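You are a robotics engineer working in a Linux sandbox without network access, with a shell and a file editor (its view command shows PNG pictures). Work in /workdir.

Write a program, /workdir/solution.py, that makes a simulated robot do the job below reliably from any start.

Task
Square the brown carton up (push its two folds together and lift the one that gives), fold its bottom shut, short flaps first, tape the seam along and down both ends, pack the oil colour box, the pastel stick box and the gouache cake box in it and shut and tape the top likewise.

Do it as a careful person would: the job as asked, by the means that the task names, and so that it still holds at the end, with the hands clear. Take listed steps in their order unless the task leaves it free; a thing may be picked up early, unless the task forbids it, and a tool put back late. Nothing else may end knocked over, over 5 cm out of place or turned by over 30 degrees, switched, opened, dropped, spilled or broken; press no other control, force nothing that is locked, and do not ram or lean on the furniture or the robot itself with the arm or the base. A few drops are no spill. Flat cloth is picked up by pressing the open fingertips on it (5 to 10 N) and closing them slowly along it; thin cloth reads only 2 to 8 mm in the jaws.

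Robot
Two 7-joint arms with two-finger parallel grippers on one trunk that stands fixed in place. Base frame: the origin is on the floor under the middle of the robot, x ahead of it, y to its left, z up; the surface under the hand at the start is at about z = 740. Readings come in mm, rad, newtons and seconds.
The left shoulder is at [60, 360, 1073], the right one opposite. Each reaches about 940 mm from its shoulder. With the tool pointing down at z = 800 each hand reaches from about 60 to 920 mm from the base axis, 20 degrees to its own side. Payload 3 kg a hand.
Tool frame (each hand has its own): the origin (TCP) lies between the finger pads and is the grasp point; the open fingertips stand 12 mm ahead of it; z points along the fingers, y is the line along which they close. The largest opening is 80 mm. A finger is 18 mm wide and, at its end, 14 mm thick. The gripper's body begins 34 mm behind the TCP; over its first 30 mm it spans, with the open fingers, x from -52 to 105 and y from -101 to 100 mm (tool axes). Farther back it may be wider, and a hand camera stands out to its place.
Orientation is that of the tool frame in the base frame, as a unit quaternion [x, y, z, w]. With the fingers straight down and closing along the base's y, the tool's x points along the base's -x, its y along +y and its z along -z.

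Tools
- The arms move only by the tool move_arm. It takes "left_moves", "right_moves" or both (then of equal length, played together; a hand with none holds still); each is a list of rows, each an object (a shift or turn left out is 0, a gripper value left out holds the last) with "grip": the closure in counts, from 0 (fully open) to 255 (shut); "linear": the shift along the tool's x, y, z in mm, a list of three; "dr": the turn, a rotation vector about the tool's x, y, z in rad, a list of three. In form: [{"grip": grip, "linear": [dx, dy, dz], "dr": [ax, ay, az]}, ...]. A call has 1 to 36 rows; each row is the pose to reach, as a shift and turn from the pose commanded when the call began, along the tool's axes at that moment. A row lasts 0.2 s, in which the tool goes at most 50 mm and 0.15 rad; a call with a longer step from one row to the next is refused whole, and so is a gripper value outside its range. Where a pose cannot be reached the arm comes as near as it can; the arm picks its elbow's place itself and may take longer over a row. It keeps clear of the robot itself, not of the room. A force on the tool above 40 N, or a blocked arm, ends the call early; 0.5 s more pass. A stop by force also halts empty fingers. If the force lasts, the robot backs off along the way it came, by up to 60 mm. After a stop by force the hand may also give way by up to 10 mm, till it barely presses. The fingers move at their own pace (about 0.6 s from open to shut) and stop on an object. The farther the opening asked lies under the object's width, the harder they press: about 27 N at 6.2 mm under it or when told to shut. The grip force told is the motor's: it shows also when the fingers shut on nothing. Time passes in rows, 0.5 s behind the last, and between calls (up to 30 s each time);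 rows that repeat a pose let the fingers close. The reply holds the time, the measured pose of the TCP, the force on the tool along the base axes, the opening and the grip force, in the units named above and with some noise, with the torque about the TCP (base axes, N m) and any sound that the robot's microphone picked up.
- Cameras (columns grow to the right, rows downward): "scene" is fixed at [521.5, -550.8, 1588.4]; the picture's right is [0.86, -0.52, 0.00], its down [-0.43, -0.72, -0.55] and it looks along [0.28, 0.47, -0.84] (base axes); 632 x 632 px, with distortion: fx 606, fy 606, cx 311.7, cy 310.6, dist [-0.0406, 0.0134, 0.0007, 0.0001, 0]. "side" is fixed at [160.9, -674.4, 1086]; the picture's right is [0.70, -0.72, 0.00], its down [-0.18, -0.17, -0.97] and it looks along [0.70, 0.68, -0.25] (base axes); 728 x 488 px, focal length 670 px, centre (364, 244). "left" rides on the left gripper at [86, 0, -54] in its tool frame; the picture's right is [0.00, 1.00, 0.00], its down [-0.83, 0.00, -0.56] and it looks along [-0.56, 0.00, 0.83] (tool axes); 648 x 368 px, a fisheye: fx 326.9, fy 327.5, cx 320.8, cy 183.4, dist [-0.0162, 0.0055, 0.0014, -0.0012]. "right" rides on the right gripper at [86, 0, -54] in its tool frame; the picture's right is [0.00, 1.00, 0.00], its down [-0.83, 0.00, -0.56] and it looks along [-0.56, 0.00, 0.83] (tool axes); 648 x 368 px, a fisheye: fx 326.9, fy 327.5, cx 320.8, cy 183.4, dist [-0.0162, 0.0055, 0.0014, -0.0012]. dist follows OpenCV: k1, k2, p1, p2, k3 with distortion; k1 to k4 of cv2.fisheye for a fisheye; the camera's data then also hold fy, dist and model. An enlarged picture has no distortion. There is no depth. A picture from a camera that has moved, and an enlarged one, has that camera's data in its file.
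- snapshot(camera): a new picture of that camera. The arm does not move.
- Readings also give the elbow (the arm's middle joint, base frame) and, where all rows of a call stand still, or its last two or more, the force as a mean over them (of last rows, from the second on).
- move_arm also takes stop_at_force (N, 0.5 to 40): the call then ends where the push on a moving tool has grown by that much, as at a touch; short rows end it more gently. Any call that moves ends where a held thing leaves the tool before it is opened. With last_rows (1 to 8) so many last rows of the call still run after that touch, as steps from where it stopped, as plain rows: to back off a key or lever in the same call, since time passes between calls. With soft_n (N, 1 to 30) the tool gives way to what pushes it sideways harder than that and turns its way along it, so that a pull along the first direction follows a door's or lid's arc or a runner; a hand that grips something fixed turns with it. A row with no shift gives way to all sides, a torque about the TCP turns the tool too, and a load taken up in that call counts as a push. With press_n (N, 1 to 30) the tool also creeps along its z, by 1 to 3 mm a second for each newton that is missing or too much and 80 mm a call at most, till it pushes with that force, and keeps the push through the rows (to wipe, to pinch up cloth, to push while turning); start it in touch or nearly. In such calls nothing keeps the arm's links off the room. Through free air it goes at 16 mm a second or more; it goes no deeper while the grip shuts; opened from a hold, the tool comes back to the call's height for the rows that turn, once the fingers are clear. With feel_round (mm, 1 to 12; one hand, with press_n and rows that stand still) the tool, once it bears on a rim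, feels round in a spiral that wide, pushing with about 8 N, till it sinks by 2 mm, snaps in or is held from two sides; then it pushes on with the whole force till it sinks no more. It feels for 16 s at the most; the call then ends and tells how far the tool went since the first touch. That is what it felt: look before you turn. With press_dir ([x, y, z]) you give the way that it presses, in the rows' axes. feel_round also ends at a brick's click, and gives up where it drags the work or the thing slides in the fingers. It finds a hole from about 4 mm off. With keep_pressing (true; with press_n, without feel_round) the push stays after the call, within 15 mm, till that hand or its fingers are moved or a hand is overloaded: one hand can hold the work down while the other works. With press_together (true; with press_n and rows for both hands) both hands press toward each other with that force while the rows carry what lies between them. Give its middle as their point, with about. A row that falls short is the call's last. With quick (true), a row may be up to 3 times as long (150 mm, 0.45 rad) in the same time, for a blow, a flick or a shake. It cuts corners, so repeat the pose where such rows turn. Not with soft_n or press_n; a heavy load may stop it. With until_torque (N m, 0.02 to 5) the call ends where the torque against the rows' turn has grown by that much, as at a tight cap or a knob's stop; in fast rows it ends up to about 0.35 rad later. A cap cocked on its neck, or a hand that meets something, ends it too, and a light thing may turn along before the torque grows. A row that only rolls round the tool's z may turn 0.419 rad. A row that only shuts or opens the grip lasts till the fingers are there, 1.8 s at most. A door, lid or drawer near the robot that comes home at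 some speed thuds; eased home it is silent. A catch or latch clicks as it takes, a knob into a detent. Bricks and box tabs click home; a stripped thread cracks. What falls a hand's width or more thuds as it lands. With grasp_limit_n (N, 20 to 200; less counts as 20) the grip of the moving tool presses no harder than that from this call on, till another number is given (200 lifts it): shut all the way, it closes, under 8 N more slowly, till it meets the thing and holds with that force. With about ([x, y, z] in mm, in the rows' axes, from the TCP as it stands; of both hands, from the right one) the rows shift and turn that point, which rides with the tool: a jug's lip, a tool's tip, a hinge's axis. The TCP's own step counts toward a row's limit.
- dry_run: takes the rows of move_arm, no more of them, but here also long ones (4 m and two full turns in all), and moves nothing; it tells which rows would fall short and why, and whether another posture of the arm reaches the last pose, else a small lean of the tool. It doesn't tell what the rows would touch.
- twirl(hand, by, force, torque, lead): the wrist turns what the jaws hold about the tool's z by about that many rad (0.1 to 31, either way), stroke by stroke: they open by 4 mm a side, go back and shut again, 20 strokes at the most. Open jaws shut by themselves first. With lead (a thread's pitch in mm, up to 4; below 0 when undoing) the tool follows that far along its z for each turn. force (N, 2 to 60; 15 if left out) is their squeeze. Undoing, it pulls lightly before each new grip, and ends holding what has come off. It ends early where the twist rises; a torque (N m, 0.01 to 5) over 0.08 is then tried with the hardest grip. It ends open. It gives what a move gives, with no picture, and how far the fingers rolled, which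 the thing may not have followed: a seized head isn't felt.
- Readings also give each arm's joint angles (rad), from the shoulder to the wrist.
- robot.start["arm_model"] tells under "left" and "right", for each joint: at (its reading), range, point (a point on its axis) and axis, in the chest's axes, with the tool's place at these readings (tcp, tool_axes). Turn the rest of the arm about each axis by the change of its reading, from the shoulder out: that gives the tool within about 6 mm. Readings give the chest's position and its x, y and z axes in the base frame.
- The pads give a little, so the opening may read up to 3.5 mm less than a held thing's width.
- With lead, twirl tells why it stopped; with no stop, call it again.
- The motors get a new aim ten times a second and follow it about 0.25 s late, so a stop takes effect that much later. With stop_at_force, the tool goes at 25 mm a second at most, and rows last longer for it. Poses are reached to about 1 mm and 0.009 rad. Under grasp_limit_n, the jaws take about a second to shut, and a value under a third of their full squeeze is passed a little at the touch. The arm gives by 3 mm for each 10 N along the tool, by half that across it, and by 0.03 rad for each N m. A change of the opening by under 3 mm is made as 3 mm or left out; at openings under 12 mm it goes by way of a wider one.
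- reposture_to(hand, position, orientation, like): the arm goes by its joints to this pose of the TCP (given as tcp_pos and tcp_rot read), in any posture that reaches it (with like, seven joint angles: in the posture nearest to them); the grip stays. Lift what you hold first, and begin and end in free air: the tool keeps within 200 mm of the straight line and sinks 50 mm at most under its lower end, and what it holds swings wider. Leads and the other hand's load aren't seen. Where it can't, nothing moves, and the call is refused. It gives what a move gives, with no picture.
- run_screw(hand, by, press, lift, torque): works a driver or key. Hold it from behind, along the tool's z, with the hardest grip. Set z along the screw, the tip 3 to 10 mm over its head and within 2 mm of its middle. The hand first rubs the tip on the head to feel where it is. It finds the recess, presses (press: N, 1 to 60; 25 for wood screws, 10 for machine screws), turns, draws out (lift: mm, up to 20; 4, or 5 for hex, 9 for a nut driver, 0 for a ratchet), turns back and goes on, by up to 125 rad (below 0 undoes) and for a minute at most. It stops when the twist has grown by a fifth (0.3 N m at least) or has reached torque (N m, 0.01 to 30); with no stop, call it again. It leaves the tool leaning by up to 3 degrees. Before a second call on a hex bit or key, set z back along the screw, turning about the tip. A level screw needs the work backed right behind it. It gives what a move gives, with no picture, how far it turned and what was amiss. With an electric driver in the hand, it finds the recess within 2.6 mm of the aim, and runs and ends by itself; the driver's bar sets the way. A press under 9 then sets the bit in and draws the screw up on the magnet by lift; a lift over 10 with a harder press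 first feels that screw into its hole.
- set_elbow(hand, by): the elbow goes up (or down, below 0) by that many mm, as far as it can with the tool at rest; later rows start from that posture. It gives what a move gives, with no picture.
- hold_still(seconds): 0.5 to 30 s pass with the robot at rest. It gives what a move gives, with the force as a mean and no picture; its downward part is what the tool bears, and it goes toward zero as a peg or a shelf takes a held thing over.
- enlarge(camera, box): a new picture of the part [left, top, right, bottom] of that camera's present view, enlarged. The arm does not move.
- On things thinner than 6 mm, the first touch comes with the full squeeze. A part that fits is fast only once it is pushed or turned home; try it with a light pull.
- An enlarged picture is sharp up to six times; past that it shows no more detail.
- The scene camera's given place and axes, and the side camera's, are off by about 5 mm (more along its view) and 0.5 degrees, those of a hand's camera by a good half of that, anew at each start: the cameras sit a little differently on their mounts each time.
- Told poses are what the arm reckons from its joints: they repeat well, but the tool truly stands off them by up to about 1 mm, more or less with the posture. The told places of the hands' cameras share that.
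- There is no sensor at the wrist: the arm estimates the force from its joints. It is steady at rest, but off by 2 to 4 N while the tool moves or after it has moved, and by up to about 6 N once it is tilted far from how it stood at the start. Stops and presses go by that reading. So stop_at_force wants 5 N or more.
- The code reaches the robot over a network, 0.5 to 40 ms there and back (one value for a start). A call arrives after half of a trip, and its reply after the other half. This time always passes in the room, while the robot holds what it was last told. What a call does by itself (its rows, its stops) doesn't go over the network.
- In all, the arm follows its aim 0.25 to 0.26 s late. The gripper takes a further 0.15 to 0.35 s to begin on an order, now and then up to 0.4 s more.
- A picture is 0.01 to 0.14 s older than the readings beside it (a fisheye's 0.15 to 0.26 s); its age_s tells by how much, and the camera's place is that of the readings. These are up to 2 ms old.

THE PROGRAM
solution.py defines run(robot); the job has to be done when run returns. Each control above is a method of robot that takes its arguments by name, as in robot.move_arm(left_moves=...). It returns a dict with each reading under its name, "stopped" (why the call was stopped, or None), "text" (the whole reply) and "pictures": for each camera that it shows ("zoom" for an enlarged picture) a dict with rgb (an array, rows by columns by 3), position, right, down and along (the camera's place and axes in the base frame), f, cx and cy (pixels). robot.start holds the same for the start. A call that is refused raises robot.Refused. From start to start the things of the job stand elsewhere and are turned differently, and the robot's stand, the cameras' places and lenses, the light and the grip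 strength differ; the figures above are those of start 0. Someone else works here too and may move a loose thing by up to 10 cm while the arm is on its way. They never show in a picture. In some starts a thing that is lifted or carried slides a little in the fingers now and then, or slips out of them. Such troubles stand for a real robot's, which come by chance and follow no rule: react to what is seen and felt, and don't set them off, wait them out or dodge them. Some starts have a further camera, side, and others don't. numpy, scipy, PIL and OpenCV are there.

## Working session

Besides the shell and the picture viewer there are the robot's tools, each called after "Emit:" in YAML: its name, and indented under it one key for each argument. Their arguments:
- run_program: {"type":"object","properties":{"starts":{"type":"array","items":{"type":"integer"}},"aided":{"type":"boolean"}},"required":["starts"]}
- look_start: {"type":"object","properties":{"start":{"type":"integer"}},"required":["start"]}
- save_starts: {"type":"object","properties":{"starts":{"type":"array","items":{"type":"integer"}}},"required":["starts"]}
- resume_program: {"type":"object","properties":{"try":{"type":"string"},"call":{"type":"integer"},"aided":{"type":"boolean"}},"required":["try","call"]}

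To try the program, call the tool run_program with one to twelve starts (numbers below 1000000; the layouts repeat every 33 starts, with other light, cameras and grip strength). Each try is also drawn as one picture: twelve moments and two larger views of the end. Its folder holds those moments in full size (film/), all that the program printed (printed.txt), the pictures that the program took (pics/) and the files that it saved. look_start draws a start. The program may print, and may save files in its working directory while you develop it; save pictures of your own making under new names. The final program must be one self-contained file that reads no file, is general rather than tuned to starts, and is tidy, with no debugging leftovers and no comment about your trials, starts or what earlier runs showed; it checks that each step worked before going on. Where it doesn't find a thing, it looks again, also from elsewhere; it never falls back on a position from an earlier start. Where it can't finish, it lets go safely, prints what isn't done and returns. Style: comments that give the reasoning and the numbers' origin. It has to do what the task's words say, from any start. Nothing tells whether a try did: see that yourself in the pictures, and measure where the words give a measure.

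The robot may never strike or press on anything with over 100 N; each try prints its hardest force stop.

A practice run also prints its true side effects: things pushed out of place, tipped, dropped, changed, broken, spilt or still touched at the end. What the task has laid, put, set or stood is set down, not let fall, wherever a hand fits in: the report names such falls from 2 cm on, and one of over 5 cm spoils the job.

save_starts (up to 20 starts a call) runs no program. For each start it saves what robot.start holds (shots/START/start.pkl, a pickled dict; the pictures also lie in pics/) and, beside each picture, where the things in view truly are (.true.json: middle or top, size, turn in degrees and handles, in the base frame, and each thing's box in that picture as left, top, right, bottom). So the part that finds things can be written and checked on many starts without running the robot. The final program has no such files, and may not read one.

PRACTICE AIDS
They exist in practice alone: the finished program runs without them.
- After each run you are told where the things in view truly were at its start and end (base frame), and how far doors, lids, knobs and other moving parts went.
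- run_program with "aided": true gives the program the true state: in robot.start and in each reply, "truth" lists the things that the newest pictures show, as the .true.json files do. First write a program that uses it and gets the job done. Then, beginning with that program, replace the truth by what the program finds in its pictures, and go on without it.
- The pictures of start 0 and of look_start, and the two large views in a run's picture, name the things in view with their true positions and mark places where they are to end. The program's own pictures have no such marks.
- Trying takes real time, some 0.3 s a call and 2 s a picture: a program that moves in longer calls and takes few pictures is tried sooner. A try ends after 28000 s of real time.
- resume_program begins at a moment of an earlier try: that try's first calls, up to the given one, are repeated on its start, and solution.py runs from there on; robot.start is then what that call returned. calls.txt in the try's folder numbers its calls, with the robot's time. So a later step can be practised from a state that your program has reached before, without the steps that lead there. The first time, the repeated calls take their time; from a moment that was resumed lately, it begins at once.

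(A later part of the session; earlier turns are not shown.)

```bash
cd /workdir; sed -n 1,450p src/c_steps.py
```

```text
# ---------------------------------------------------------------- room on the bench

def outline(place, length, width, spacing=8.0):
    """Points all over a rectangle."""
    x, y = np.meshgrid(*(np.linspace(-s / 2, s / 2, int(s / spacing) + 2) for s in (length, width)))
    return place.origin + np.column_stack([x.ravel(), y.ravel(), 0 * x.ravel()]) @ place.turn.T


def clearance(points, rectangles):
    """The least distance, seen from above, from the points to any (place, length, width)."""
    gaps = [np.linalg.norm(np.maximum(np.abs(place.local(points)[:, :2]) - vec(length, width) / 2, 0), axis=1).min()
            for place, length, width in rectangles]
    return min(gaps, default=1e3)


PACK_LEAN = 22.0       # at this lean the hand, 166 across camera and motor, passes between the spread flaps
PACK_OFFSET = 9.0      # and this far toward its camera from the carton's middle it has equal room on both sides
SHELF = 250.0          # boxes wait left of this y, clear of the flat carton and of the hands that turn it over


class Job:
    """The steps of the task. Each looks before it acts and checks what it did."""

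    def __init__(self, robot):
        self.arms = Arms(robot)
        self.eyes = Eyes(robot, self.arms)
        self.edge = self.left_end = self.spot = None
        self.flat = self.sleeve = self.carton = None      # the carton while it is flat, lies open, stands
        self.gun = self.gun_astray = None                 # the gun's own place, and where to look if it is not there
        self.boxes = {}                                   # those that are not packed yet
        self.squeeze = 19.0                               # mm by which each hand pushes into its fold: about 28 N
        self.passes = 0                                   # of the gun over the seam at hand
        self.doubts = []                                  # what was given up on, for the report

    def survey(self):
        self.edge, self.left_end, self.flat, self.gun, self.boxes = self.eyes.survey()
        # The carton is to stand near the front edge, away from the instruction card, and about 670 from the right
        # shoulder: that arm has to reach its far end, and to have room for the gun before its near one.
        x = max(self.edge + 123, 628)
        self.spot = Place(vec(x, np.interp(x, (628, 673), (-20, -52)), 0), -6.0)

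    def back_off(self):
        """Sets down what the hands hold and takes them out of the way, so that a step can begin afresh."""
        arms = self.arms
        if self.gun and self.gun_astray is self.gun:
            self.gun_astray = Place(arms.aim['right'][0], 0.0)
        for hand in HANDS:
            if arms.holding[hand] == 'gun':
                with suppress(Trouble):
                    arms.shift(hand, max(self.carton.origin[2] + 260 - arms.aim[hand][0][2], 0) * UP, step=25)
                    self.return_gun()
            if arms.holding[hand]:
                with suppress(Trouble):
                    arms.shift(hand, (TABLE + 14 - arms.aim[hand][0][2]) * UP, step=5, until_force=7)
                arms.holding[hand] = None
                arms.grip(hand, min(arms.opening(hand) + 25, 80))
            with suppress(Trouble):       # straight up if it can: flaps that rise with the fingers would go along sideways
                back = -arms.aim[hand][1][:, 2]
                arms.shift(hand, 70 * (UP if back[2] > 0.6 else back), step=12)
            with suppress(Trouble):
                arms.park(hand)

    # ------------------------------------------------------------ boxes

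    def obstacles(self, but):
        things = [(place, *BOXES[name][:2]) for name, place in self.boxes.items() if name != but]
        return things + ([(self.flat, *FLAT_SIZE)] if self.flat else [])

    def box_grasp(self, name, lean, offsets):
        """The left hand's grasp across a box with most room for the fingers: (position, yaw, room), or None."""
        box, (_, width, _) = self.boxes[name], BOXES[name]
        best = None
        for yaw in (box.yaw, box.yaw + 180):
            joint = wrap(yaw - bearing(box.origin - SHOULDER['left']), -45)
            for offset in offsets:
                hand = Place(Place(box.origin, yaw).at(-offset, 0, -3), yaw)     # pads on the upper 15 mm of the box
                if not -198 < joint < 108 or not all(
                        in_reach('left', hand.at(0, 0, z), pointing_down(yaw, lean)) for z in (0, 100)):
                    continue
                fingers = np.vstack([outline(Place(hand.at(0, s * (width / 2 + 19), 0), yaw), 22, 20) for s in (-1, 1)])
                room = clearance(fingers, self.obstacles(name))
                score = min(room, 8) - 0.1 * abs(offset) - 0.005 * abs(joint + 90)
                if best is None or score > best[0]:
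                    best = (score, hand.origin, yaw, room)
        return best and best[1:]

    def any_grasp(self, name):
        for lean in (0.0, PACK_LEAN):
            grasp = self.box_grasp(name, lean, (0, 12, -12, 24, -24))
            if grasp and grasp[2] > 2:
                return lean, (0, 12, -12, 24, -24)
        return None

    def hold_gently(self, width):
        """Shuts the left hand to just under a box's width, which is gentler on the paints than any limit on the force."""
        for under in (4, 7.5):            # the deeper one is for a box that has given
            self.arms.grip('left', width - under, limit=20)
            if self.arms.last['left_grasp_force'] > 5:
                return self.arms.opening('left') < width + 2
        return False

    def pick(self, name, lean, offsets):
        """Lifts a box with the left hand. Tells how the hand's yaw and place relate to the box; None if it failed."""
        arms, (_, width, _) = self.arms, BOXES[name]
        for _ in range(4):
            grasp = self.box_grasp(name, lean, offsets)
            if not grasp:
                return None
            position, yaw, _ = grasp
            arms.travel('left', position + 100 * UP, yaw, lean, opening=width + 20)
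            expected, self.boxes[name] = self.boxes[name], self.eyes.box(name, self.boxes[name])
            if np.linalg.norm(self.boxes[name].origin - expected.origin) < 15:
                break
        grasp = self.box_grasp(name, lean, offsets)
        if not grasp or grasp[2] < 1:
            return None
        position, yaw, _ = grasp
        arms.trim('left')
        arms.travel('left', position + 32 * UP, yaw, lean)
        if not arms.go('left', (position, None), step=10, until_force=10):
            if self.hold_gently(width):
                arms.holding['left'] = name
                with suppress(Slipped):
                    arms.go('left', (position + 45 * UP, None), step=15)
                    return Place(self.boxes[name].origin, yaw).local(position)
            arms.grip('left', width + 20)
        arms.go('left', (position + 100 * UP, None))
        self.boxes[name] = self.eyes.box(name, self.boxes[name])
        return None

    def release(self, name, position):
        """Lowers the held box the last bit, gently in case it sits lower in the fingers than thought, and lets go."""
        self.arms.go('left', (position, None), step=5, until_force=7)
        self.arms.holding['left'] = None
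        self.arms.grip('left', BOXES[name][1] + 14)

    def shelf_place(self, name):
        """The nearest place on the left that leaves room round the box for the open fingers."""
        length, width, height = BOXES[name]
        gap = self.left_end + 10          # the next bench, which is as high, begins 20 from this one
        places = [Place(vec(x, y, TABLE + height), 0.0) for y in np.arange(SHELF + 5, SHELF + 300, 10)
                  for x in np.arange(self.edge + 85, 795, 20) if abs(y - gap) > width / 2 + 2]
        return next(p for p in places if clearance(outline(p, length - 20, width + 60), self.obstacles(name)) > 22)

    def is_shelved(self, name):
        box = self.boxes[name]
        grasp = self.box_grasp(name, PACK_LEAN, (PACK_OFFSET,))
        return outline(box, *BOXES[name][:2])[:, 1].min() > SHELF - 35 and grasp and grasp[2] > 5

    def shelve(self, name, lean, offsets):
        held = self.pick(name, lean, offsets)
        if held is None:
            return
        target = self.shelf_place(name)
        yaw = 180.0 if lean or wrap(self.arms.yaw('left') + 90, 45) < 0 else 0.0
        position = Place(target.origin, yaw).at(*held)
        try:
            self.arms.travel('left', position + 45 * UP, yaw, lean)
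            self.arms.go('left', (position + 12 * UP, None), step=20)
            self.release(name, position)
            self.boxes[name] = target
        except Slipped:
            self.boxes[name] = Place(self.arms.pose('left')[0] * vec(1, 1, 0) + target.origin[2] * UP, 0.0)
        self.arms.go('left', (self.arms.aim['left'][0] * vec(1, 1, 0) + 870 * UP, None), opening=80)
        self.boxes[name] = self.eyes.box(name, self.boxes[name])

    @staticmethod
    def fingertip(point, heading):
        """The shut fingers' tip on a point, leaning back by 40 degrees, which reaches 90 farther than upright ones."""
        rotation = pointing_down(heading + 180, 40)
        return point - TIP * rotation[:, 2] + FINGER * rotation[:, 0], rotation

    def drag(self, hand, begin, end, heading, press=3.5):
        """Slides a thing by a point on its top. 3.5 mm give about 8 N; the fingers' friction is twice the bench's."""
        arms = self.arms
        arms.travel(hand, self.fingertip(begin + 25 * UP, heading)[0], heading + 180, 40, opening=2)
        arms.trim(hand)
        for point, above, step in ((begin, 6, 8), (begin, -press, 2.5), (end, -press, 15), (end, 30, 20)):
            arms.go(hand, self.fingertip(point + above * UP, heading), step=step)

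    def draw_nearer(self, name):
        """Slides a box that cannot be grasped toward the left shoulder, or out of a jam, under a leaning fingertip."""
        arms, box = self.arms, self.boxes[name]

        def plan():
            others, options, size = self.obstacles(name), [], BOXES[name][:2]
            for hand in HANDS:
                heading = bearing(box.origin - SHOULDER[hand])
                # The finger goes on its middle if it can, else as near to its nearest corner as the finger's width lets it.
                corner = box.turn @ (np.sign(box.local(SHOULDER[hand])) * vec(size[0] / 2 - 18, size[1] / 2 - 13, 0))
                offset = 0 * corner if in_reach(hand, *self.fingertip(box.origin, heading)) else corner
                if not in_reach(hand, *self.fingertip(box.origin + offset, heading)):
                    continue
                start_gap = min(clearance(outline(box, *size), others), 6)
                for direction in range(0, 360, 15):
                    for distance in range(15, 200, 15):
                        end = Place(Place(box.origin, direction).at(distance, 0), box.yaw)
                        points = outline(end, *size)
                        gap = clearance(points, others)
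                        if (gap < max(start_gap, 1) or not in_reach(hand, *self.fingertip(end.origin + offset, heading))
                                or points[:, 0].min() < self.edge + 15 or end.origin[0] > box.origin[0] + 5):
                            break
                        far = np.linalg.norm((end.origin - SHOULDER['left'])[:2])
                        options.append((max(far, 745) - 2 * min(gap, 45) + 0.05 * distance + 20 * (hand == 'right'),
                                        hand, heading, offset, end))
            if not options:
                raise Trouble(f'the {name} can be neither grasped nor slid')
            return min(options, key=lambda option: option[0])[1:]

        hand, heading, offset, _ = plan()
        arms.park('left' if hand == 'right' else 'right')
        arms.travel(hand, Place(box.origin + offset, heading).at(-80, 0, 110), heading + 180, 20, opening=80)
        box = self.boxes[name] = self.eyes.box(name, box, hand)
        planned, heading, offset, end = plan()
        if planned == hand:
            self.drag(hand, box.origin + offset, end.origin + offset, heading)
            arms.travel(hand, Place(end.origin + offset, heading).at(-80, 0, 110), heading + 180, 20, opening=80)
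            self.boxes[name] = self.eyes.box(name, end, hand)
        if hand == 'right':
            arms.park('right')

    def clear_bench(self):
        """Puts the boxes aside: the carton needs their room, and some lie too far off to be taken as packing needs."""
        for _ in range(14):
            waiting = sorted((name for name in self.boxes if not self.is_shelved(name)),
                             key=lambda name: np.linalg.norm(self.boxes[name].origin - SHOULDER['left']))
            if not waiting:
                return self.arms.park('left')
            ready = [name for name in waiting if self.any_grasp(name)]
            if ready:
                self.shelve(ready[0], *self.any_grasp(ready[0]))
            else:
                self.draw_nearer(waiting[0])
        raise Trouble('the boxes could not be put aside')

    # ------------------------------------------------------------ from flat to standing

    def lay_out_flat(self):
        """Slides the flat carton under the right hand's fingertips to where each hand has one fold before it."""
        arms = self.arms
        target = Place(vec(max(self.edge + 115, 660), -12, TABLE), 0.0)
        for _ in range(8):
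            self.flat = flat = self.eyes.flat(self.flat)
            turn = wrap(target.yaw - flat.yaw)
            if np.linalg.norm(flat.origin - target.origin) < 18 and abs(turn) < 4:
                return
            turn = np.clip(1.25 * turn, -120, 120)     # it lags behind the fingers' turn by about a quarter
            yaw = 20 - turn / 2
            arms.travel('right', flat.at(0, 0, 60), yaw, opening=80)
            arms.trim('right')
            press = (12.4 + TIP - 6) * UP             # 6 mm into its top layer are about 14 N
            arms.go('right', (flat.origin + press + 10 * UP, None), step=12)
            arms.go('right', (flat.origin + press, None), step=2)
            # Its corners swing 222 out, so a large turn is made near the front edge, away from the instruction card.
            pivot = target.origin if abs(turn) < 25 else vec(self.edge + 125, target.origin[1], TABLE)
            arms.go('right', (pivot + press, None), (None, pointing_down(yaw + turn / 2)),
                    (None, pointing_down(yaw + turn)), (target.origin + press, None), step=20, turn=5)
            arms.shift('right', 60 * UP)
            self.flat = target
        raise Trouble('the flat carton could not be slid into place')

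    def square_up(self, angle):
        """Pushes the folds together, lifts the one that gives, and opens the sleeve from this angle to past square.

        A crease springs back to about half of its largest bend, so the sleeve is opened far past 90. For that it
        rests on its lower middle crease as a diamond; its two lower walls rise by `left` and `right` degrees.
        """
        arms = self.arms
        crease = Place(self.sleeve.at(0, -LENGTH / 2, 3.5), self.sleeve.yaw)

        def finger(hand, left, right, press, above=0.0):
            folds = {'left': LENGTH * vec(0, *cos_sin(left)), 'right': WIDTH * vec(0, *cos_sin(180 - right))}
            inward = unit(folds['right'] - folds['left']) * OUTWARD[hand]
            # Past 40 degrees the hand leans out, or its body would meet the upper wall that rises beside it.
            lean = max(0, (right if hand == 'left' else left) - 40)
            rotation = pointing_down(-90 * OUTWARD[hand], -lean)
            on_side = rotation @ vec(FINGER + 3, 0, -9.5 if hand == 'left' else -6)    # the fold bulges by 3
            return crease.pose(folds[hand] + on_side + press * inward + above * UP, rotation)

        def level(angle, press):
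            cos, sin = cos_sin(angle)
            left = np.degrees(np.arctan2(WIDTH * sin, LENGTH + WIDTH * cos))
            return left, angle - left, press

        for hand in HANDS:       # both fingers of a hand stand within the 88 mm that the walls are high
            above, rotation = finger(hand, 0, angle, -14, 70)
            arms.travel(hand, above, crease.yaw - 90 * OUTWARD[hand], np.degrees(np.arcsin(rotation[2, 0])), opening=37)
        arms.trim(*HANDS)
        arms.both(finger, (0, angle, -14, 20))
        arms.both(finger, (0, angle, -14), step=8)
        if self.flat:
            arms.both(finger, (0, 1, self.squeeze), step=5)
            arms.both(finger, (2.5, 1, self.squeeze), (5, 2, self.squeeze), step=4)
            arms.both(finger, (8, 6, 14), level(40, 6), step=10)
            if (arms.force('left') - arms.force('right')) @ crease.turn[:, 1] / 2 > 14:
                arms.both(finger, (3, 2, 3), (0, 1, -14), (0, 1, -14, 70), step=10)
                self.squeeze = min(self.squeeze + 2.5, 23.5)      # the hands stop at 40 N
                return
        else:
            arms.both(finger, (0, angle + 5, 6), level(angle + 20, 5), step=8)
        arms.both(finger, *(level(a, np.interp(a, (60, 105), (4, 2))) for a in (60, 90, 105, 120, 131) if a > angle + 20), step=10)
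        # Ease it down on its long wall while its spring still holds it between the fingers.
        arms.both(finger, (36, 80, 2), (28, 72, 2), (19, 67, 2), (10, 64, 2), step=10, turn=4)
        arms.both(finger, (9, 64, -12), (9, 64, -35, 10), (9, 64, -45, 50), step=10)

    def stand_up(self, angle):
        """Takes the lying sleeve by its upper bottom flap and stands it bottom up, with the seam away from the robot."""
        arms, sleeve = self.arms, self.sleeve
        cos, sin = cos_sin(angle)
        level = rot('y', -90) @ pointing_down(90)           # pointing away from the robot, closing up and down
        depth = 26.0
        grasp = vec(-WALL / 2 - FLAP + depth, -WIDTH * cos, WIDTH * sin + 5)
        arms.travel('right', sleeve.at(-110, -120, 260), 90, opening=50)
        arms.go('right', sleeve.pose(grasp + vec(-65, -100, 70), rot('y', -45) @ pointing_down(90)),
                sleeve.pose(grasp + vec(-60, 0, 0), level))
        arms.go('right', sleeve.pose(grasp, level), step=20)
        arms.grip('right', 0, limit=20)
        if not 1.5 < arms.opening('right') < 6:
            arms.grip('right', 50)
            raise Trouble('the flap was missed')
        arms.holding['right'] = 'carton'
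        # It is still 17 out of square. The first short flap will square it, which turns it by that and shifts it.
        place = Place(self.spot.at(-3, -20), self.spot.yaw + 15)
        foot = place.at(-21, -SIDE + 3, RIM_INVERTED + FLAP - depth)
        arms.go('right', sleeve.pose(grasp + 80 * UP, level), step=30)
        arms.go('right', (vec(foot[0] - 30, 30, 1020), rot('y', -45) @ pointing_down(90)),
                (vec(foot[0] + 15, -20, 1015), pointing_down(90)), (foot + 35 * UP, pointing_down(place.yaw)), step=35, turn=6)
        arms.go('right', (foot - 8 * UP, None), step=5, until_force=7)
        arms.holding['right'] = None
        arms.grip('right', 34)
        arms.shift('right', 80 * UP)
        self.carton = Standing(place.at(0, 0, RIM_INVERTED), place.yaw, -17.0)

    def erect(self):
        for _ in range(6):
            if self.carton:
                return self.look()
            angle = 2.0
            if self.sleeve:
                self.sleeve, angle = self.eyes.lying(self.sleeve)
                self.flat = Place(self.sleeve.at(0, -WIDTH / 2), self.sleeve.yaw) if angle < 9 else None
                self.arms.park(*HANDS)
            if self.flat:
                self.lay_out_flat()
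                self.sleeve, angle = Place(self.flat.at(0, WIDTH / 2), self.flat.yaw), 1.0
            if angle < 60:
                self.square_up(angle)
                self.arms.park(*HANDS)
            else:
                self.stand_up(angle)
        raise Trouble('the carton does not open')

    # ------------------------------------------------------------ shutting an end

    def look(self, flaps=None, hands=HANDS):
        """Measures the standing carton anew; flaps are the angles that they should have by now."""
        if flaps is not None:
            self.carton.flaps = vec(*flaps)
        self.carton = self.eyes.standing(self.carton, hands)
        return self.carton

    def make_way(self, for_hand):
        other = 'right' if for_hand == 'left' else 'left'
        self.arms.go(other, (self.carton.at(-50, OUTWARD[other] * 260, 200), None))

    def crease_short_flap(self, hand):
        """Bends the near (left hand) or far (right hand) short flap in to 120, so that it stays at about 60.

        The empty carton slides under half a newton, so the fingertips bear down on the flap's edge as they lead it.
        The hand works 33 off the middle, where a long flap passes between its body and its camera.
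        """
        arms, carton, side = self.arms, self.carton, OUTWARD[hand]
        index = 0 if hand == 'left' else 1
        across = rot('z', carton.skew)
        hinge = vec(-side * END, 0, -SHORT_DROP) + across @ vec(0, side * 33, 0)
        rotation = pointing_down(-90 * side)

        def on_edge(angle, above=0.0):
            cos, sin = cos_sin(angle)
            press = np.interp(angle, (20, 45), (3, 0))
            point = across @ vec(side * (FLAP * sin - CARD / 2 * cos - 4), 0, FLAP * cos + CARD / 2 * sin)
            return carton.pose(hinge + point + (TIP - press + above) * UP, rotation)

        begin = carton.flaps[index]
        if begin < 30:
            self.make_way(hand)
            arms.travel(hand, on_edge(begin, 35)[0], carton.yaw - 90 * side, opening=2)
            arms.trim(hand)
            arms.go(hand, on_edge(begin, 8), step=20)
            arms.go(hand, *(on_edge(a) for a in np.linspace(begin, 90, 13)), step=8)
            arms.go(hand, *(on_edge(a, 4) for a in (75, 60, 45)), on_edge(45, 80), step=20)
            flaps = carton.flaps.copy()
            flaps[index] = 45
            carton.origin = carton.at(0, -1.5 * carton.skew)
            carton.yaw, carton.skew = carton.yaw + carton.skew, 0.2 * carton.skew
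            carton = self.look(flaps)
        # A second stroke, on its face, bends it further. Deeper, the camera's stalk would meet the long flap.
        def on_face(angle, above=0.0):
            cos, sin = cos_sin(min(angle, 90))
            inward = 54 * sin - CARD / 2 * cos - 14        # the shut fingers are 28 thick; their inner edge leads
            below = 27 * cos_sin(max(angle - 90, 0))[1]    # and past 90 their outer one, 27 from the hinge
            return carton.pose(vec(-side * (END - inward), side * 33, -SHORT_DROP)
                               + (54 * cos + CARD / 2 * sin - below + TIP + above) * UP, rotation)

        begin = carton.flaps[index]
        self.make_way(hand)
        arms.travel(hand, on_face(begin, 60)[0], carton.yaw - 90 * side, opening=2)
        arms.trim(hand)
        arms.go(hand, on_face(begin, 10))
        arms.go(hand, *(on_face(a) for a in (*np.linspace(begin, 90, 5), 128)), step=8)
        arms.go(hand, on_face(90), on_face(70, 3), on_face(55, 10), on_face(55, 90), step=25)
        flaps = carton.flaps.copy()
        flaps[index] = 60
        self.look(flaps)

    def slide(self, way, half, height, lean, clear, squeeze):
        """Comes down on both sides of the carton, squeezes it, and slides it from Place to Place along the way."""
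        arms, begin, end = self.arms, way[0], way[-1]

        def pusher(hand, place, out, above=0.0):
            rotation = pointing_down(-90 * OUTWARD[hand], -lean)
            corner = vec(0, OUTWARD[hand] * (half + CARD / 2 + out), self.carton.origin[2] - place.origin[2] + height + above)
            return place.pose(corner - TIP * rotation[:, 2] + FINGER * rotation[:, 0], rotation)

        arms.travel_together({hand: (pusher(hand, begin, clear, 90)[0], begin.yaw - 90 * OUTWARD[hand], -lean)
                              for hand in HANDS}, opening=80)
        arms.trim(*HANDS)
        arms.both(pusher, (begin, clear, 45), step=25)
        if arms.both(pusher, (begin, clear), step=10, until_force=12):
            raise Trouble('the fingers came down on the carton, not beside it')
        arms.both(pusher, (begin, 0), (begin, -squeeze), step=6)
        stations = [Place(a.origin + (b.origin - a.origin) * k, a.yaw + (b.yaw - a.yaw) * k) for a, b in zip(way, way[1:])
                    for k in np.linspace(0, 1, int(abs(b.yaw - a.yaw) / 5) + 2)[1:]]
        arms.both(pusher, *((place, -squeeze) for place in stations), step=12)
        arms.both(pusher, (end, 15), step=8)
        arms.both(pusher, (end, 25, 70))

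    def centre(self):
        """Takes the long flaps between both hands, which sets them upright, and slides the carton to its spot."""
        carton = self.carton
        clear = 22 - 65 * np.sin(np.radians(min(carton.flaps[2:].min(), 0)))
        # The flaps come to bear on the short flaps' edges: about 2 degrees in if those stand, 6 if they are creased.
        self.slide([carton, self.spot], SIDE, 60, 25, clear, 11 if carton.flaps[:2].min() > 45 else 8)
        self.carton = Standing(self.spot.origin + carton.origin[2] * UP, self.spot.yaw, carton.skew, carton.flaps)
        self.look([*carton.flaps[:2], 0, 0])

    def slide_shut(self, *way, by_ends=False):
        """Slides the carton by its walls, so that the two that are held come to lie along each Place's x in turn."""
```

```bash
cd /workdir; sed -n 451,883p src/c_steps.py; cat src/d_run.py
```

```text
        carton, goal = self.carton, way[-1]
        # 3.5 mm give about 7 N, twice what the packed carton weighs.
        self.slide([Place(carton.origin, carton.yaw - 90 * by_ends), *way], END if by_ends else SIDE, -25, 8, 18, 3.5)
        self.carton = Standing(vec(*goal.origin[:2], carton.origin[2]), goal.yaw - 90 * by_ends, carton.skew, carton.flaps)
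        self.look()

    def slide_to_spot(self):
        """The walls slip along between the fingers, so to come nearer or go farther the carton is slid aslant."""
        carton, spot = self.carton, self.spot
        (ahead, aside, _), slant = spot.local(carton.origin), carton.yaw - spot.yaw
        if not -20 < ahead < min(20, 685 - spot.origin[0]) or abs(slant) > 25:       # farther, its far end is out of reach
            slant = slant if abs(slant) > 25 else 40
            turned = Place(carton.origin, spot.yaw + slant)
            across = turned.at(0, np.clip(ahead / cos_sin(slant)[1], -90, 90))
            self.slide_shut(turned, Place(across, turned.yaw), Place(across, spot.yaw), spot)
        elif abs(aside) > 12 or abs(slant) > 5:
            self.slide_shut(spot)

    def turn_round(self):
        """Turns the shut carton until its far end is the near one, in two strokes of up to 90 degrees."""
        pivot = Place(self.spot.at(-8, 0), 52.0)       # in this slant both arms reach their ends of it equally well
        self.slide_shut(pivot)
        self.slide_shut(pivot, by_ends=True)

    def fold_long_flaps(self):
        """Folds the long flaps flat, one after the other. They come back to about 50, and keep the short ones down.

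        They jam on the short flaps' edges unless those lie flat, so the left hand holds both of those down at first.
        Their creases take 0.45 N m, so they too are led by their edges, under about 12 N.
        """
        arms, carton = self.arms, self.carton
        near, far, right, left = carton.flaps

        def on_edge(hand, angle, press):
            side, (cos, sin), reach = OUTWARD[hand], cos_sin(angle), FLAP + 1 - press
            rotation = pointing_down(-90 * side, -42)
            # The right hand works toward the far end, past the left one. The edge rolls over the fingertips by 9.
            point = vec(35 - 35 * side, side * (SIDE - reach * sin + CARD / 2 * cos), reach * cos + CARD / 2 * sin)
            return carton.pose(point - rotation @ vec(np.interp(angle, (40, 90), (2, -7)), 0, TIP), rotation)

        def lead(hand, begin, end):
            angles = np.linspace(begin, end, int(abs(end - begin) / 8) + 2)
            arms.go(hand, *(on_edge(hand, a, np.interp(a, (24, 60), (4.5, 0))) for a in angles), step=7)

        def take_up(hand, begin, end):
            arms.travel(hand, on_edge(hand, begin, -60)[0], carton.yaw - 90 * OUTWARD[hand], -42, opening=2)
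            arms.trim(hand)
            arms.go(hand, on_edge(hand, begin, -10))
            lead(hand, begin, max(begin, end))

        def let_go(hand):
            arms.go(hand, *(on_edge(hand, a, 0) for a in (78, 68, 58)), on_edge(hand, 45, -4), on_edge(hand, 35, -15), step=10)
            arms.shift(hand, -100 * arms.aim[hand][1][:, 2])

        self.make_way('left')
        if right < 30:
            between = FLAP * (cos_sin(near)[1] - cos_sin(far)[1]) / 2
            arms.travel('left', carton.at(between, 33, 120), carton.yaw - 90, opening=80)
            arms.trim('left')
            arms.go('left', (carton.at(between, 33, 62), None))
            arms.go('left', (carton.at(between, 33, 35), None), (carton.at(0, 33, 9), None), step=12)
        take_up('right', right, 40)
        if right < 30:
            arms.go('left', (carton.at(0, 36, 60), None), (carton.at(0, 40, 110), None), (carton.at(0, 120, 150), None))
        lead('right', max(right, 40), 88)
        take_up('left', left, 60)           # meanwhile the right hand's pressure keeps the carton from sliding
        let_go('right')
        lead('left', max(left, 60), 88)
        let_go('left')
        self.look([88, 88, 50, 50])

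    def hold_seam(self):
        """Presses both long flaps flat at the near end, a fingertip on each, with the hand leaning out of the gun's way."""
        arms, carton = self.arms, self.carton
        rotation = pointing_down(0, -30)

        def at_height(z):
            return carton.pose(vec(-92, 0, z) - rotation @ vec(FINGER, 0, TIP), rotation)

        cos, sin = cos_sin(carton.flaps[2:].min())
        arms.travel('left', at_height(FLAP * cos + 50)[0], carton.yaw, -30, opening=max(2 * (SIDE - FLAP * sin) + 24, 46))
        arms.trim('left')
        arms.go('left', at_height(FLAP * cos + 10))
        arms.go('left', at_height(min(FLAP * cos + 5, 20)), step=8)
        arms.go('left', at_height(-5), step=5, opening=46)      # about 18 N
        self.look([90, 90, 90, 90], ['right'])

    # ------------------------------------------------------------ taping

    def open_bench(self, heading):
        """Where the roll of a gun that points this way has room, with the handle over the bench and within reach."""
        return vec(self.edge + 155 + 60 * cos_sin(heading)[0], -430, 0)

    def tumble_gun(self, roll, rest, part):
        """Draws the gun by that part to the free middle of the bench and turns it there; then draws it on to its
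        place if it lies on its plate, or else rolls it a quarter turn toward that, far enough for it to tip over."""
        arms, azimuth = self.arms, bearing(roll.origin - SHOULDER['right'])
        yaw = wrap(roll.yaw, azimuth + 45)
        reverse = 180 * (abs(yaw - azimuth - 45) > 140)       # where the last joint ends, the hand goes the other way round
        yaw = wrap(yaw + reverse, azimuth + 45)
        goal = yaw + 90 if reverse else self.gun.yaw
        tip = 85 if rest[2, 2] < -0.9 else 50 * rest[1, 2]
        ahead = max((rest @ (part - GUN_ROLL))[0], 0)
        pitch = 0 if ahead > 30 else 15       # this keeps the hand off the bench; at the nose it would take it out of reach

        def hand(point, heading, share=0.0, above=5.0):
            tilt = rot('z', heading) @ rot('y', pitch * share) @ rot('x', tip * share)
            turn = tilt @ rot('z', reverse) @ rest
            return gun_on_bench(point, turn) + turn @ part + above * UP, tilt @ DOWN

        def in_the_open(heading, share=0.0):
            nearer = vec(ahead * max(cos_sin(heading + reverse)[0], 0), 0, 0)
            return hand(self.open_bench(heading + reverse) - nearer, heading, share)

        grasp = hand(roll.origin, yaw, above=2)[0]
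        arms.travel('right', grasp * vec(1, 1, 0) + 1000 * UP, yaw, opening=80)
        arms.go('right', (grasp + 60 * UP, None), step=25)
        arms.trim('right')
        if not arms.go('right', (grasp, pointing_down(yaw)), step=10, until_force=12):
            arms.grip('right', 0)
            if arms.opening('right') > 15:
                way = [hand(roll.origin, yaw), *map(in_the_open, np.linspace(yaw, goal, 16))]
                if not reverse:
                    way += [in_the_open(goal, share) for share in np.linspace(0.1, 1, 10)] if tip else [
                        hand(self.gun.at(*GUN_ROLL), goal, above=2)]
                arms.holding['right'] = 'fallen gun'
                with suppress(Slipped, OutOfReach):       # it is just above the bench, and may be let go anywhere
                    arms.go('right', *way, step=25, turn=6)
                arms.holding['right'] = None
                self.gun_astray = Place(self.open_bench(goal + reverse), 0.0)
        arms.grip('right', 80)
        arms.shift('right', -90 * arms.aim['right'][1][:, 2], step=15)

    def fetch_gun(self):
        """If the gun has fallen, brings it back to its place and onto its plate."""
        arms = self.arms
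        for _ in range(12):
            if not self.gun_astray:
                return
            arms.park(*HANDS)
            roll, rest = self.eyes.fallen_gun(self.gun_astray)
            self.gun_astray, turn, carton = roll, roll.turn @ rest, self.carton
            gun, is_flat = Place(gun_on_bench(roll.origin, turn), roll.yaw), abs(rest[2, 2]) > 0.9
            # On edge it is taken by what stands highest, or the hand's body would meet that.
            middle = GUN_ROLL * vec(1, 1, 0)
            part = GUN_BUTT if is_flat else max((GUN_BUTT, GUN_ROLLER, middle + 35 * turn[2]), key=lambda p: turn[2] @ p)
            grasp, way = gun.origin + turn @ part, (self.open_bench(roll.yaw) - roll.origin) * vec(1, 1, 0)
            swept = np.vstack([outline(Place(place + k * way, roll.yaw), *size) for k in np.linspace(0, 1, 8)
                               for place, size in ((gun.origin, (307, 125)), (grasp, (224, 204)))])
            blocked = clearance(swept, [(carton, 2 * END, 2 * SIDE)]) < 15
            if rest[2, 2] > 0.9 and gun.is_near(self.gun, 25, 12):
                self.gun_astray = None
            elif blocked and self.carton_aside():
                continue
            elif in_reach('right', grasp, pointing_down(0)) and not (blocked and is_flat):
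                self.tumble_gun(roll, rest, part)
            else:
                heading = bearing(roll.origin - SHOULDER['right'])
                top = Place(roll.origin, heading).at(-25, 0, 56) if is_flat else grasp + 15 * UP
                arms.travel('right', Place(top, heading).at(-150, 0, 180), heading + 180, 20)
                self.drag('right', top, top + way * min(250 / np.linalg.norm(way), 1), heading, 5)
                self.gun_astray = Place(arms.aim['right'][0], 0.0)
        raise Trouble('the tape gun could not be brought back')

    def carton_aside(self):
        """Slides the carton to the left, as far as the boxes allow. Tells whether that was left to do, and worked."""
        if self.carton.origin[1] > 80:
            return False
        try:
            self.slide_shut(Place(vec(self.carton.origin[0], 100, 0), self.spot.yaw))
        except Trouble:                   # the gun lies where the fingers would go
            self.back_off()
            self.look()
            return False
        return True

    def gun_raised(self, share):
        """The right hand's pose as it rolls the gun up from its side, about its nose, which stays on the bench.

        Lifted flat, the gun would twist in the fingers under its own weight. The handle rises by 26 degrees, to keep
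        the hand's body off the bench, and swings toward the carton, to keep the wrist within reach.
        """
        foot = GUN_ROLLER + (TABLE - GUN_LEVEL) * UP
        turn = rot('z', self.gun.yaw - 47 * share) @ rot('y', 26 * share) @ rot('x', 72 * share)
        return self.gun.at(*foot) + 9 * np.hypot(*turn[2, :2]) * UP + turn @ (GUN_GRIP - foot), turn @ DOWN

    def grasp_gun(self):
        arms = self.arms
        self.gun_astray = self.gun
        arms.travel('right', self.gun.at(*GUN_GRIP) + 190 * UP, self.gun.yaw, opening=44)
        gun = self.eyes.gun(self.gun)
        if not gun or not gun.is_near(self.gun, 35, 15):
            raise Trouble('the tape gun is not in its place')
        grasp = gun.at(*GUN_GRIP)
        arms.travel('right', grasp + 45 * UP, gun.yaw)
        arms.trim('right')
        if not arms.go('right', (grasp, pointing_down(gun.yaw)), step=10, until_force=20):
            arms.grip('right', 0)       # the roller is 183 from the fingers: they need all their force
        if not 18 < arms.opening('right') < 26:
            arms.grip('right', 44)
            raise Trouble('the handle was missed')
        arms.holding['right'] = 'gun'

    def return_gun(self):
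        """Carries the gun low round the carton, sets its nose down and rolls it onto its side, as it lay."""
        arms, upright = self.arms, self.gun_raised(1)
        position, rotation = arms.aim['right']
        arms.go('right', (vec(position[0], min(position[1], self.carton.origin[1] - 190), position[2]), None),
                (upright[0] + 50 * UP, upright[1]), step=35, turn=7)
        arms.go('right', *map(self.gun_raised, np.linspace(1, 0.05, 10)), step=20)
        arms.go('right', self.gun_raised(0), step=3, until_force=8)
        arms.holding['right'] = self.gun_astray = None
        arms.grip('right', 44)
        arms.shift('right', 150 * UP)

    def tape(self):
        """Draws the gun along the seam and down the near wall, and tips it onto its blade.

        The tape takes hold from about 5 N on. The handle prises the jaws open at 0.028 N m for each newton of their
        force, so the gun is aimed at the card along its own length. At the far wall there is no room for that: there
        it hangs, and only a strong grip can begin the strip on that wall. The roller is lifted round the edges, on
        which it would jam; the tape spans those few millimetres by itself.
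        """
        arms, was_shut = self.arms, self.carton.flaps.min() > 80
        self.hold_seam()
        carton = self.carton
        wall, top, tail = END + CARD / 2, CARD / 2, 60.0
        lever = GUN_ROLLER - GUN_GRIP

        def gun_at(x, z, pitch, y=-3.0):
            turn = rot('y', pitch) @ rot('x', 90)
            return carton.pose(vec(x, y, z) - turn @ lever, turn @ DOWN)

        def give(pitch, load):
            """The arm gives 0.3 mm/N, and through the gun's long lever 1 mm/N more across that lever."""
            across = vec(*cos_sin(pitch + 10.6)[::-1])
            return 0.3 * load + across * (across @ load)

        def rolling(x, z, normal, pitch, push=10.0, drag=3.0):
            """The roller pressed on the point (x, z), whose normal stands `normal` degrees up from +x."""
            cos, sin = cos_sin(normal)
            load = push * vec(cos, sin) + drag * vec(sin, -cos)
            return gun_at(*(vec(x, z) + ROLLER_RADIUS * vec(cos, sin) - give(pitch, load)), pitch)

        def bear_on(x, z, normal, pitch, least, tries):
            """Presses until the push is felt to be right, in case the gun sits in the fingers otherwise than thought."""
            nonlocal lever
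            cos, sin = cos_sin(normal)
            unloaded = arms.force('right')
            for _ in range(tries):
                arms.go('right', rolling(x, z, normal, pitch, drag=0), step=4)
                push = (arms.force('right') - unloaded) @ carton.turn @ vec(cos, 0, sin)
                if least < push < 15:
                    return
                deeper = np.clip(0.8 * (10 - push) * give(pitch, vec(cos, sin)) @ vec(cos, sin), -6, 5)
                lever = lever + deeper * vec(cos, 0, sin) @ rot('y', pitch) @ rot('x', 90)

        def pin(x, y, z, lean):
            rotation = pointing_down(-90, -lean)
            return carton.pose(vec(x, y, z) - rotation @ vec(FINGER, 0, TIP), rotation)

        arms.park('right')
        self.grasp_gun()
        from_far_wall = arms.last['right_grasp_force'] > 33 and not was_shut
        arms.go('right', *map(self.gun_raised, np.linspace(0.1, 1, 10)), step=20)
        low = TABLE + 30 - carton.origin[2]
        arms.go('right', (arms.aim['right'][0] + 15 * UP, None), gun_at(100, low, 35, -230), step=25, turn=7)
        begin = wall - (12 if from_far_wall else 21)       # in a weak grip the roller may hang 15 off its place
        if from_far_wall:
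            arms.go('right', gun_at(134, 3 - tail, 85, -120), gun_at(134, 3 - tail, 85), step=25)
            bear_on(wall, 3 - tail, 0, 85, 3, 2)
            arms.go('right', rolling(wall, -5, 0, 85), gun_at(wall + 5, 4, 85), gun_at(wall + 9, 17, 85),
                    gun_at(begin, 21, 90), step=6)
        else:
            # In short legs: within one the hand goes straight, so that a turning gun would dip onto the carton's edge.
            arms.go('right', *(gun_at(begin, 30, pitch, y) for pitch, y in np.linspace((45, -135), (90, -3), 8)), step=25)
        arms.heard = ''
        bear_on(begin, top, 90, 90, 7, 4)
        arms.go('right', rolling(-20, top, 90, 90), step=8)
        if 'rip' not in arms.heard:
            raise Trouble('no tape came off the roll')
        # The tape holds the flaps now. The left hand clears the seam and pins the carton down beside it.
        arms.shift('left', vec(-10, 0, 30))
        arms.go('left', carton.pose(vec(-110, 130, 90), rot('x', -25) @ pointing_down(-45)), pin(0, 110, 60, 45),
                pin(0, 56, 12, 45), opening=2)
        arms.go('left', pin(0, 56, -3, 45), step=6)
        arms.go('right', rolling(3 - wall, top, 90, 90), gun_at(-wall - 4, 17, 90), step=8)
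        arms.go('right', *(gun_at(-wall - 4 - 2 * i, 17 - i, 90 - 7.8 * i) for i in range(1, 11)), step=30)
        # From the middle, with both fingertips and about 18 N, the left hand can hold the carton against the roller.
        arms.go('left', pin(0, 56, 20, 45), pin(35, 0, 15, 8), opening=80)
        arms.go('left', pin(35, 0, -7, 8), step=6)
        arms.go('right', gun_at(-wall - 22, -9, 12), step=6)
        free = arms.force('right')
        bear_on(-wall, -9, 180, 12, 6, 3)
        arms.go('right', rolling(-wall, -tail, 180, 12, 11), step=6)
        arms.heard = ''
        arms.go('right', *(rolling(-wall, -tail, 180, pitch, 3, 0) for pitch in np.linspace(12, 44, 7)), step=15)
        for pitch in (48, 51, 54):            # the blade touches at 50; failing that, the tape tears over it on leaving
            if 'snap' not in arms.heard and free[0] - arms.force('right')[0] < 8:
                arms.go('right', rolling(-wall, -tail, 180, pitch, 4, 0), step=8, turn=2.3)
        arms.go('right', gun_at(-145, -tail, 45), step=15)
        arms.go('left', pin(35, 0, 30, 8), pin(0, 200, 120, 8))
        # Not over the floor, where a slip would lose the gun: up, and along the carton's right side.
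        arms.go('right', gun_at(-145, 25, 60), gun_at(-110, 25, 60, -130), gun_at(20, low + 45, 45, -200), step=30)
        self.passes += 1
        self.return_gun()

    def shut_and_tape(self):
        """Does what the upper end needs next, as it is seen, until it is taped."""
        for _ in range(14):
            near, far, right, left = self.carton.flaps
            near_end = far_end = False
            if min(right, left) > 80:         # nothing but tape keeps them so flat
                self.arms.park('left')
                near_end, seam, far_end = self.eyes.taped(self.carton)
                if near_end and seam and far_end:
                    break
                if self.passes > 3:
                    self.doubts.append('the tape does not show all along a seam and down both its ends')
                    break
            self.fetch_gun()
            if near_end and not far_end:
                self.slide_to_spot()
                self.turn_round()
            if min(right, left) > 35:
                self.slide_to_spot()
                self.tape()
                self.look()
            elif right > 30:
                self.fold_long_flaps()
            elif min(near, far) < 50:
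                self.crease_short_flap('right' if far < 50 else 'left')
            else:
                self.centre()
                self.fold_long_flaps()
        else:
            raise Trouble('the flaps do not stay shut')
        self.passes = 0
        self.arms.park(*HANDS)

    # ------------------------------------------------------------ turning over and packing

    def turn_over(self):
        """Squeezes the long walls between both open hands and rolls the carton end over end."""
        if self.carton.origin[2] == RIM_UPRIGHT:
            return
        self.fetch_gun()
        self.slide_to_spot()
        arms, carton, before = self.arms, self.carton, 849.0
        after = RIM_INVERTED + CARD / 2 + TABLE - before

        def palm(hand, place, height, roll, slope, out):
            side = OUTWARD[hand]
            # Camera below at first, above in the end; the wrist slopes up either way, to keep the arm off the bench.
            rotation = rot('y', roll) @ pointing_down(-90 * side, -90) @ rot('y', slope if roll < 90 else -slope)
            point = vec(0, side * (SIDE + CARD / 2 + out + FINGER * cos_sin(slope)[1]), height - place.origin[2])
            return place.pose(point - TIP * rotation[:, 2], rotation)

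        arms.travel_together({hand: (carton.at(0, OUTWARD[hand] * 190, 60), carton.yaw - 90 * OUTWARD[hand], -45)
                              for hand in HANDS}, opening=80)
        arms.both(palm, (carton, before + 40, 0, 20, 60), (carton, before, 0, 10, 15))
        arms.trim(*HANDS)
        squeeze = -4.0                 # about 10 N from each side, ten times the carton's weight
        arms.both(palm, (carton, before, 0, 10, squeeze), step=4)
        # Its corners swing 156 from the fingers' line.
        arms.both(palm, (carton, 915, 0, 0, squeeze), step=15, turn=4)
        arms.both(palm, (carton, 915, 90, 0, squeeze), (carton, 915, 180, 0, squeeze), turn=6)
        arms.both(palm, (self.spot, 860, 180, 10, squeeze), step=15, turn=3)
        arms.both(palm, (self.spot, after + 10, 180, 10, squeeze), step=15)
        arms.both(palm, (self.spot, after - 3, 180, 10, squeeze), step=4)
        arms.both(palm, (self.spot, after, 180, 10, 25), step=8)
        arms.both(palm, (self.spot, 960, 180, 10, 90), (self.spot, 1020, 91, 0, 110), (self.spot, 1020, 0, 50, 110))
        self.carton = Standing(self.spot.origin + RIM_UPRIGHT * UP, self.spot.yaw)
        self.look()

    def spread_long_flaps(self):
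        """Bends both long flaps out to 52 at once, so that they stay out at over 20 and let a hand in."""
        arms, carton = self.arms, self.carton

        def spreader(hand, y, z):
            rotation = pointing_down(-90 * OUTWARD[hand], -10)
            return carton.pose(vec(0, OUTWARD[hand] * y, z) - TIP * rotation[:, 2] - FINGER * rotation[:, 0], rotation)

        arms.travel_together({hand: (spreader(hand, 64, 110)[0], carton.yaw - 90 * OUTWARD[hand], -10)
                              for hand in HANDS}, opening=80)
        arms.both(spreader, (64, 55), step=20)
        arms.both(spreader, (75, 55), (100, 48), (122, 33), step=8)
        arms.both(spreader, (100, 48), (75, 60), (75, 110), (150, 170))
        self.look([0, 0, -23, -23])

    def put_in(self, name, floor):
        """Carries a box low to beside the carton, then up, over the flap and down onto the pile."""
        arms, carton, height = self.arms, self.carton, BOXES[name][2]
        arms.park(*HANDS)
        arms.travel('left', vec(650, 250, 1000), -110, PACK_LEAN)
        held = self.pick(name, PACK_LEAN, (PACK_OFFSET,))
        if held is None:
            return False
        yaw, level = carton.yaw - 90, vec(1, 1, 0)
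        middle, beside = carton.at(0, PACK_OFFSET) * level, carton.at(0, 215) * level
        # The hand cannot go below 779 without touching the walls: the lowest box is let go 8 mm short.
        position = middle + max(779, floor + height + held[2]) * UP
        try:
            arms.travel('left', beside + arms.aim['left'][0][2] * UP, yaw, PACK_LEAN)
            arms.go('left', (beside + 950 * UP, None), (middle + 950 * UP, None), step=35)
            arms.trim('left')
            arms.go('left', (position + 15 * UP, pointing_down(yaw, PACK_LEAN)), step=15)
            self.release(name, position)
        except Slipped:
            self.boxes[name] = Place(arms.aim['left'][0] * level + (TABLE + height) * UP, yaw)
        arms.go('left', (arms.aim['left'][0] * level + 980 * UP, None), step=25)
        box = self.eyes.packed(name, carton, floor)
        if box and np.abs(carton.local(box.origin)[:2]).max() < 70:
            return True
        self.boxes[name] = self.eyes.box(name, self.boxes[name])
        return False

    def pack(self):
        """Piles the boxes across the carton's middle: there the hand fits in, and the short flaps swing past them."""
        for _ in range(16):
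            if not self.boxes:
                return self.centre()
            name = next(iter(self.boxes))
            floor = TABLE + CARD + sum(size[2] for other, size in BOXES.items() if other not in self.boxes)
            if self.carton.flaps[2:].max() > -17:
                self.spread_long_flaps()
            elif not self.is_shelved(name):
                self.clear_bench()
            else:
                if self.put_in(name, floor):
                    del self.boxes[name]
                self.look()
        raise Trouble('the boxes could not be packed')


def run(robot):
    job = Job(robot)
    steps = [('finding the things', job.survey), ('making room', job.clear_bench), ('squaring the carton up', job.erect),
             ('shutting and taping its bottom', job.shut_and_tape), ('turning it over', job.turn_over),
             ('packing the boxes', job.pack), ('shutting and taping its top', job.shut_and_tape),
             ('putting the tape gun back', job.fetch_gun)]
    for index, (name, step) in enumerate(steps):
        for attempt in range(8):
            try:
                if attempt and job.carton:
                    job.look()
                step()
                break
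            except (Trouble, robot.Refused) as trouble:
                print(f'While {name}: {trouble}')
                job.back_off()
        else:
            job.doubts += [name for name, _ in steps[index:]]
            break
    print('Not done: ' + '; '.join(job.doubts) + '.' if job.doubts else 'The carton is packed, shut and taped.')
```

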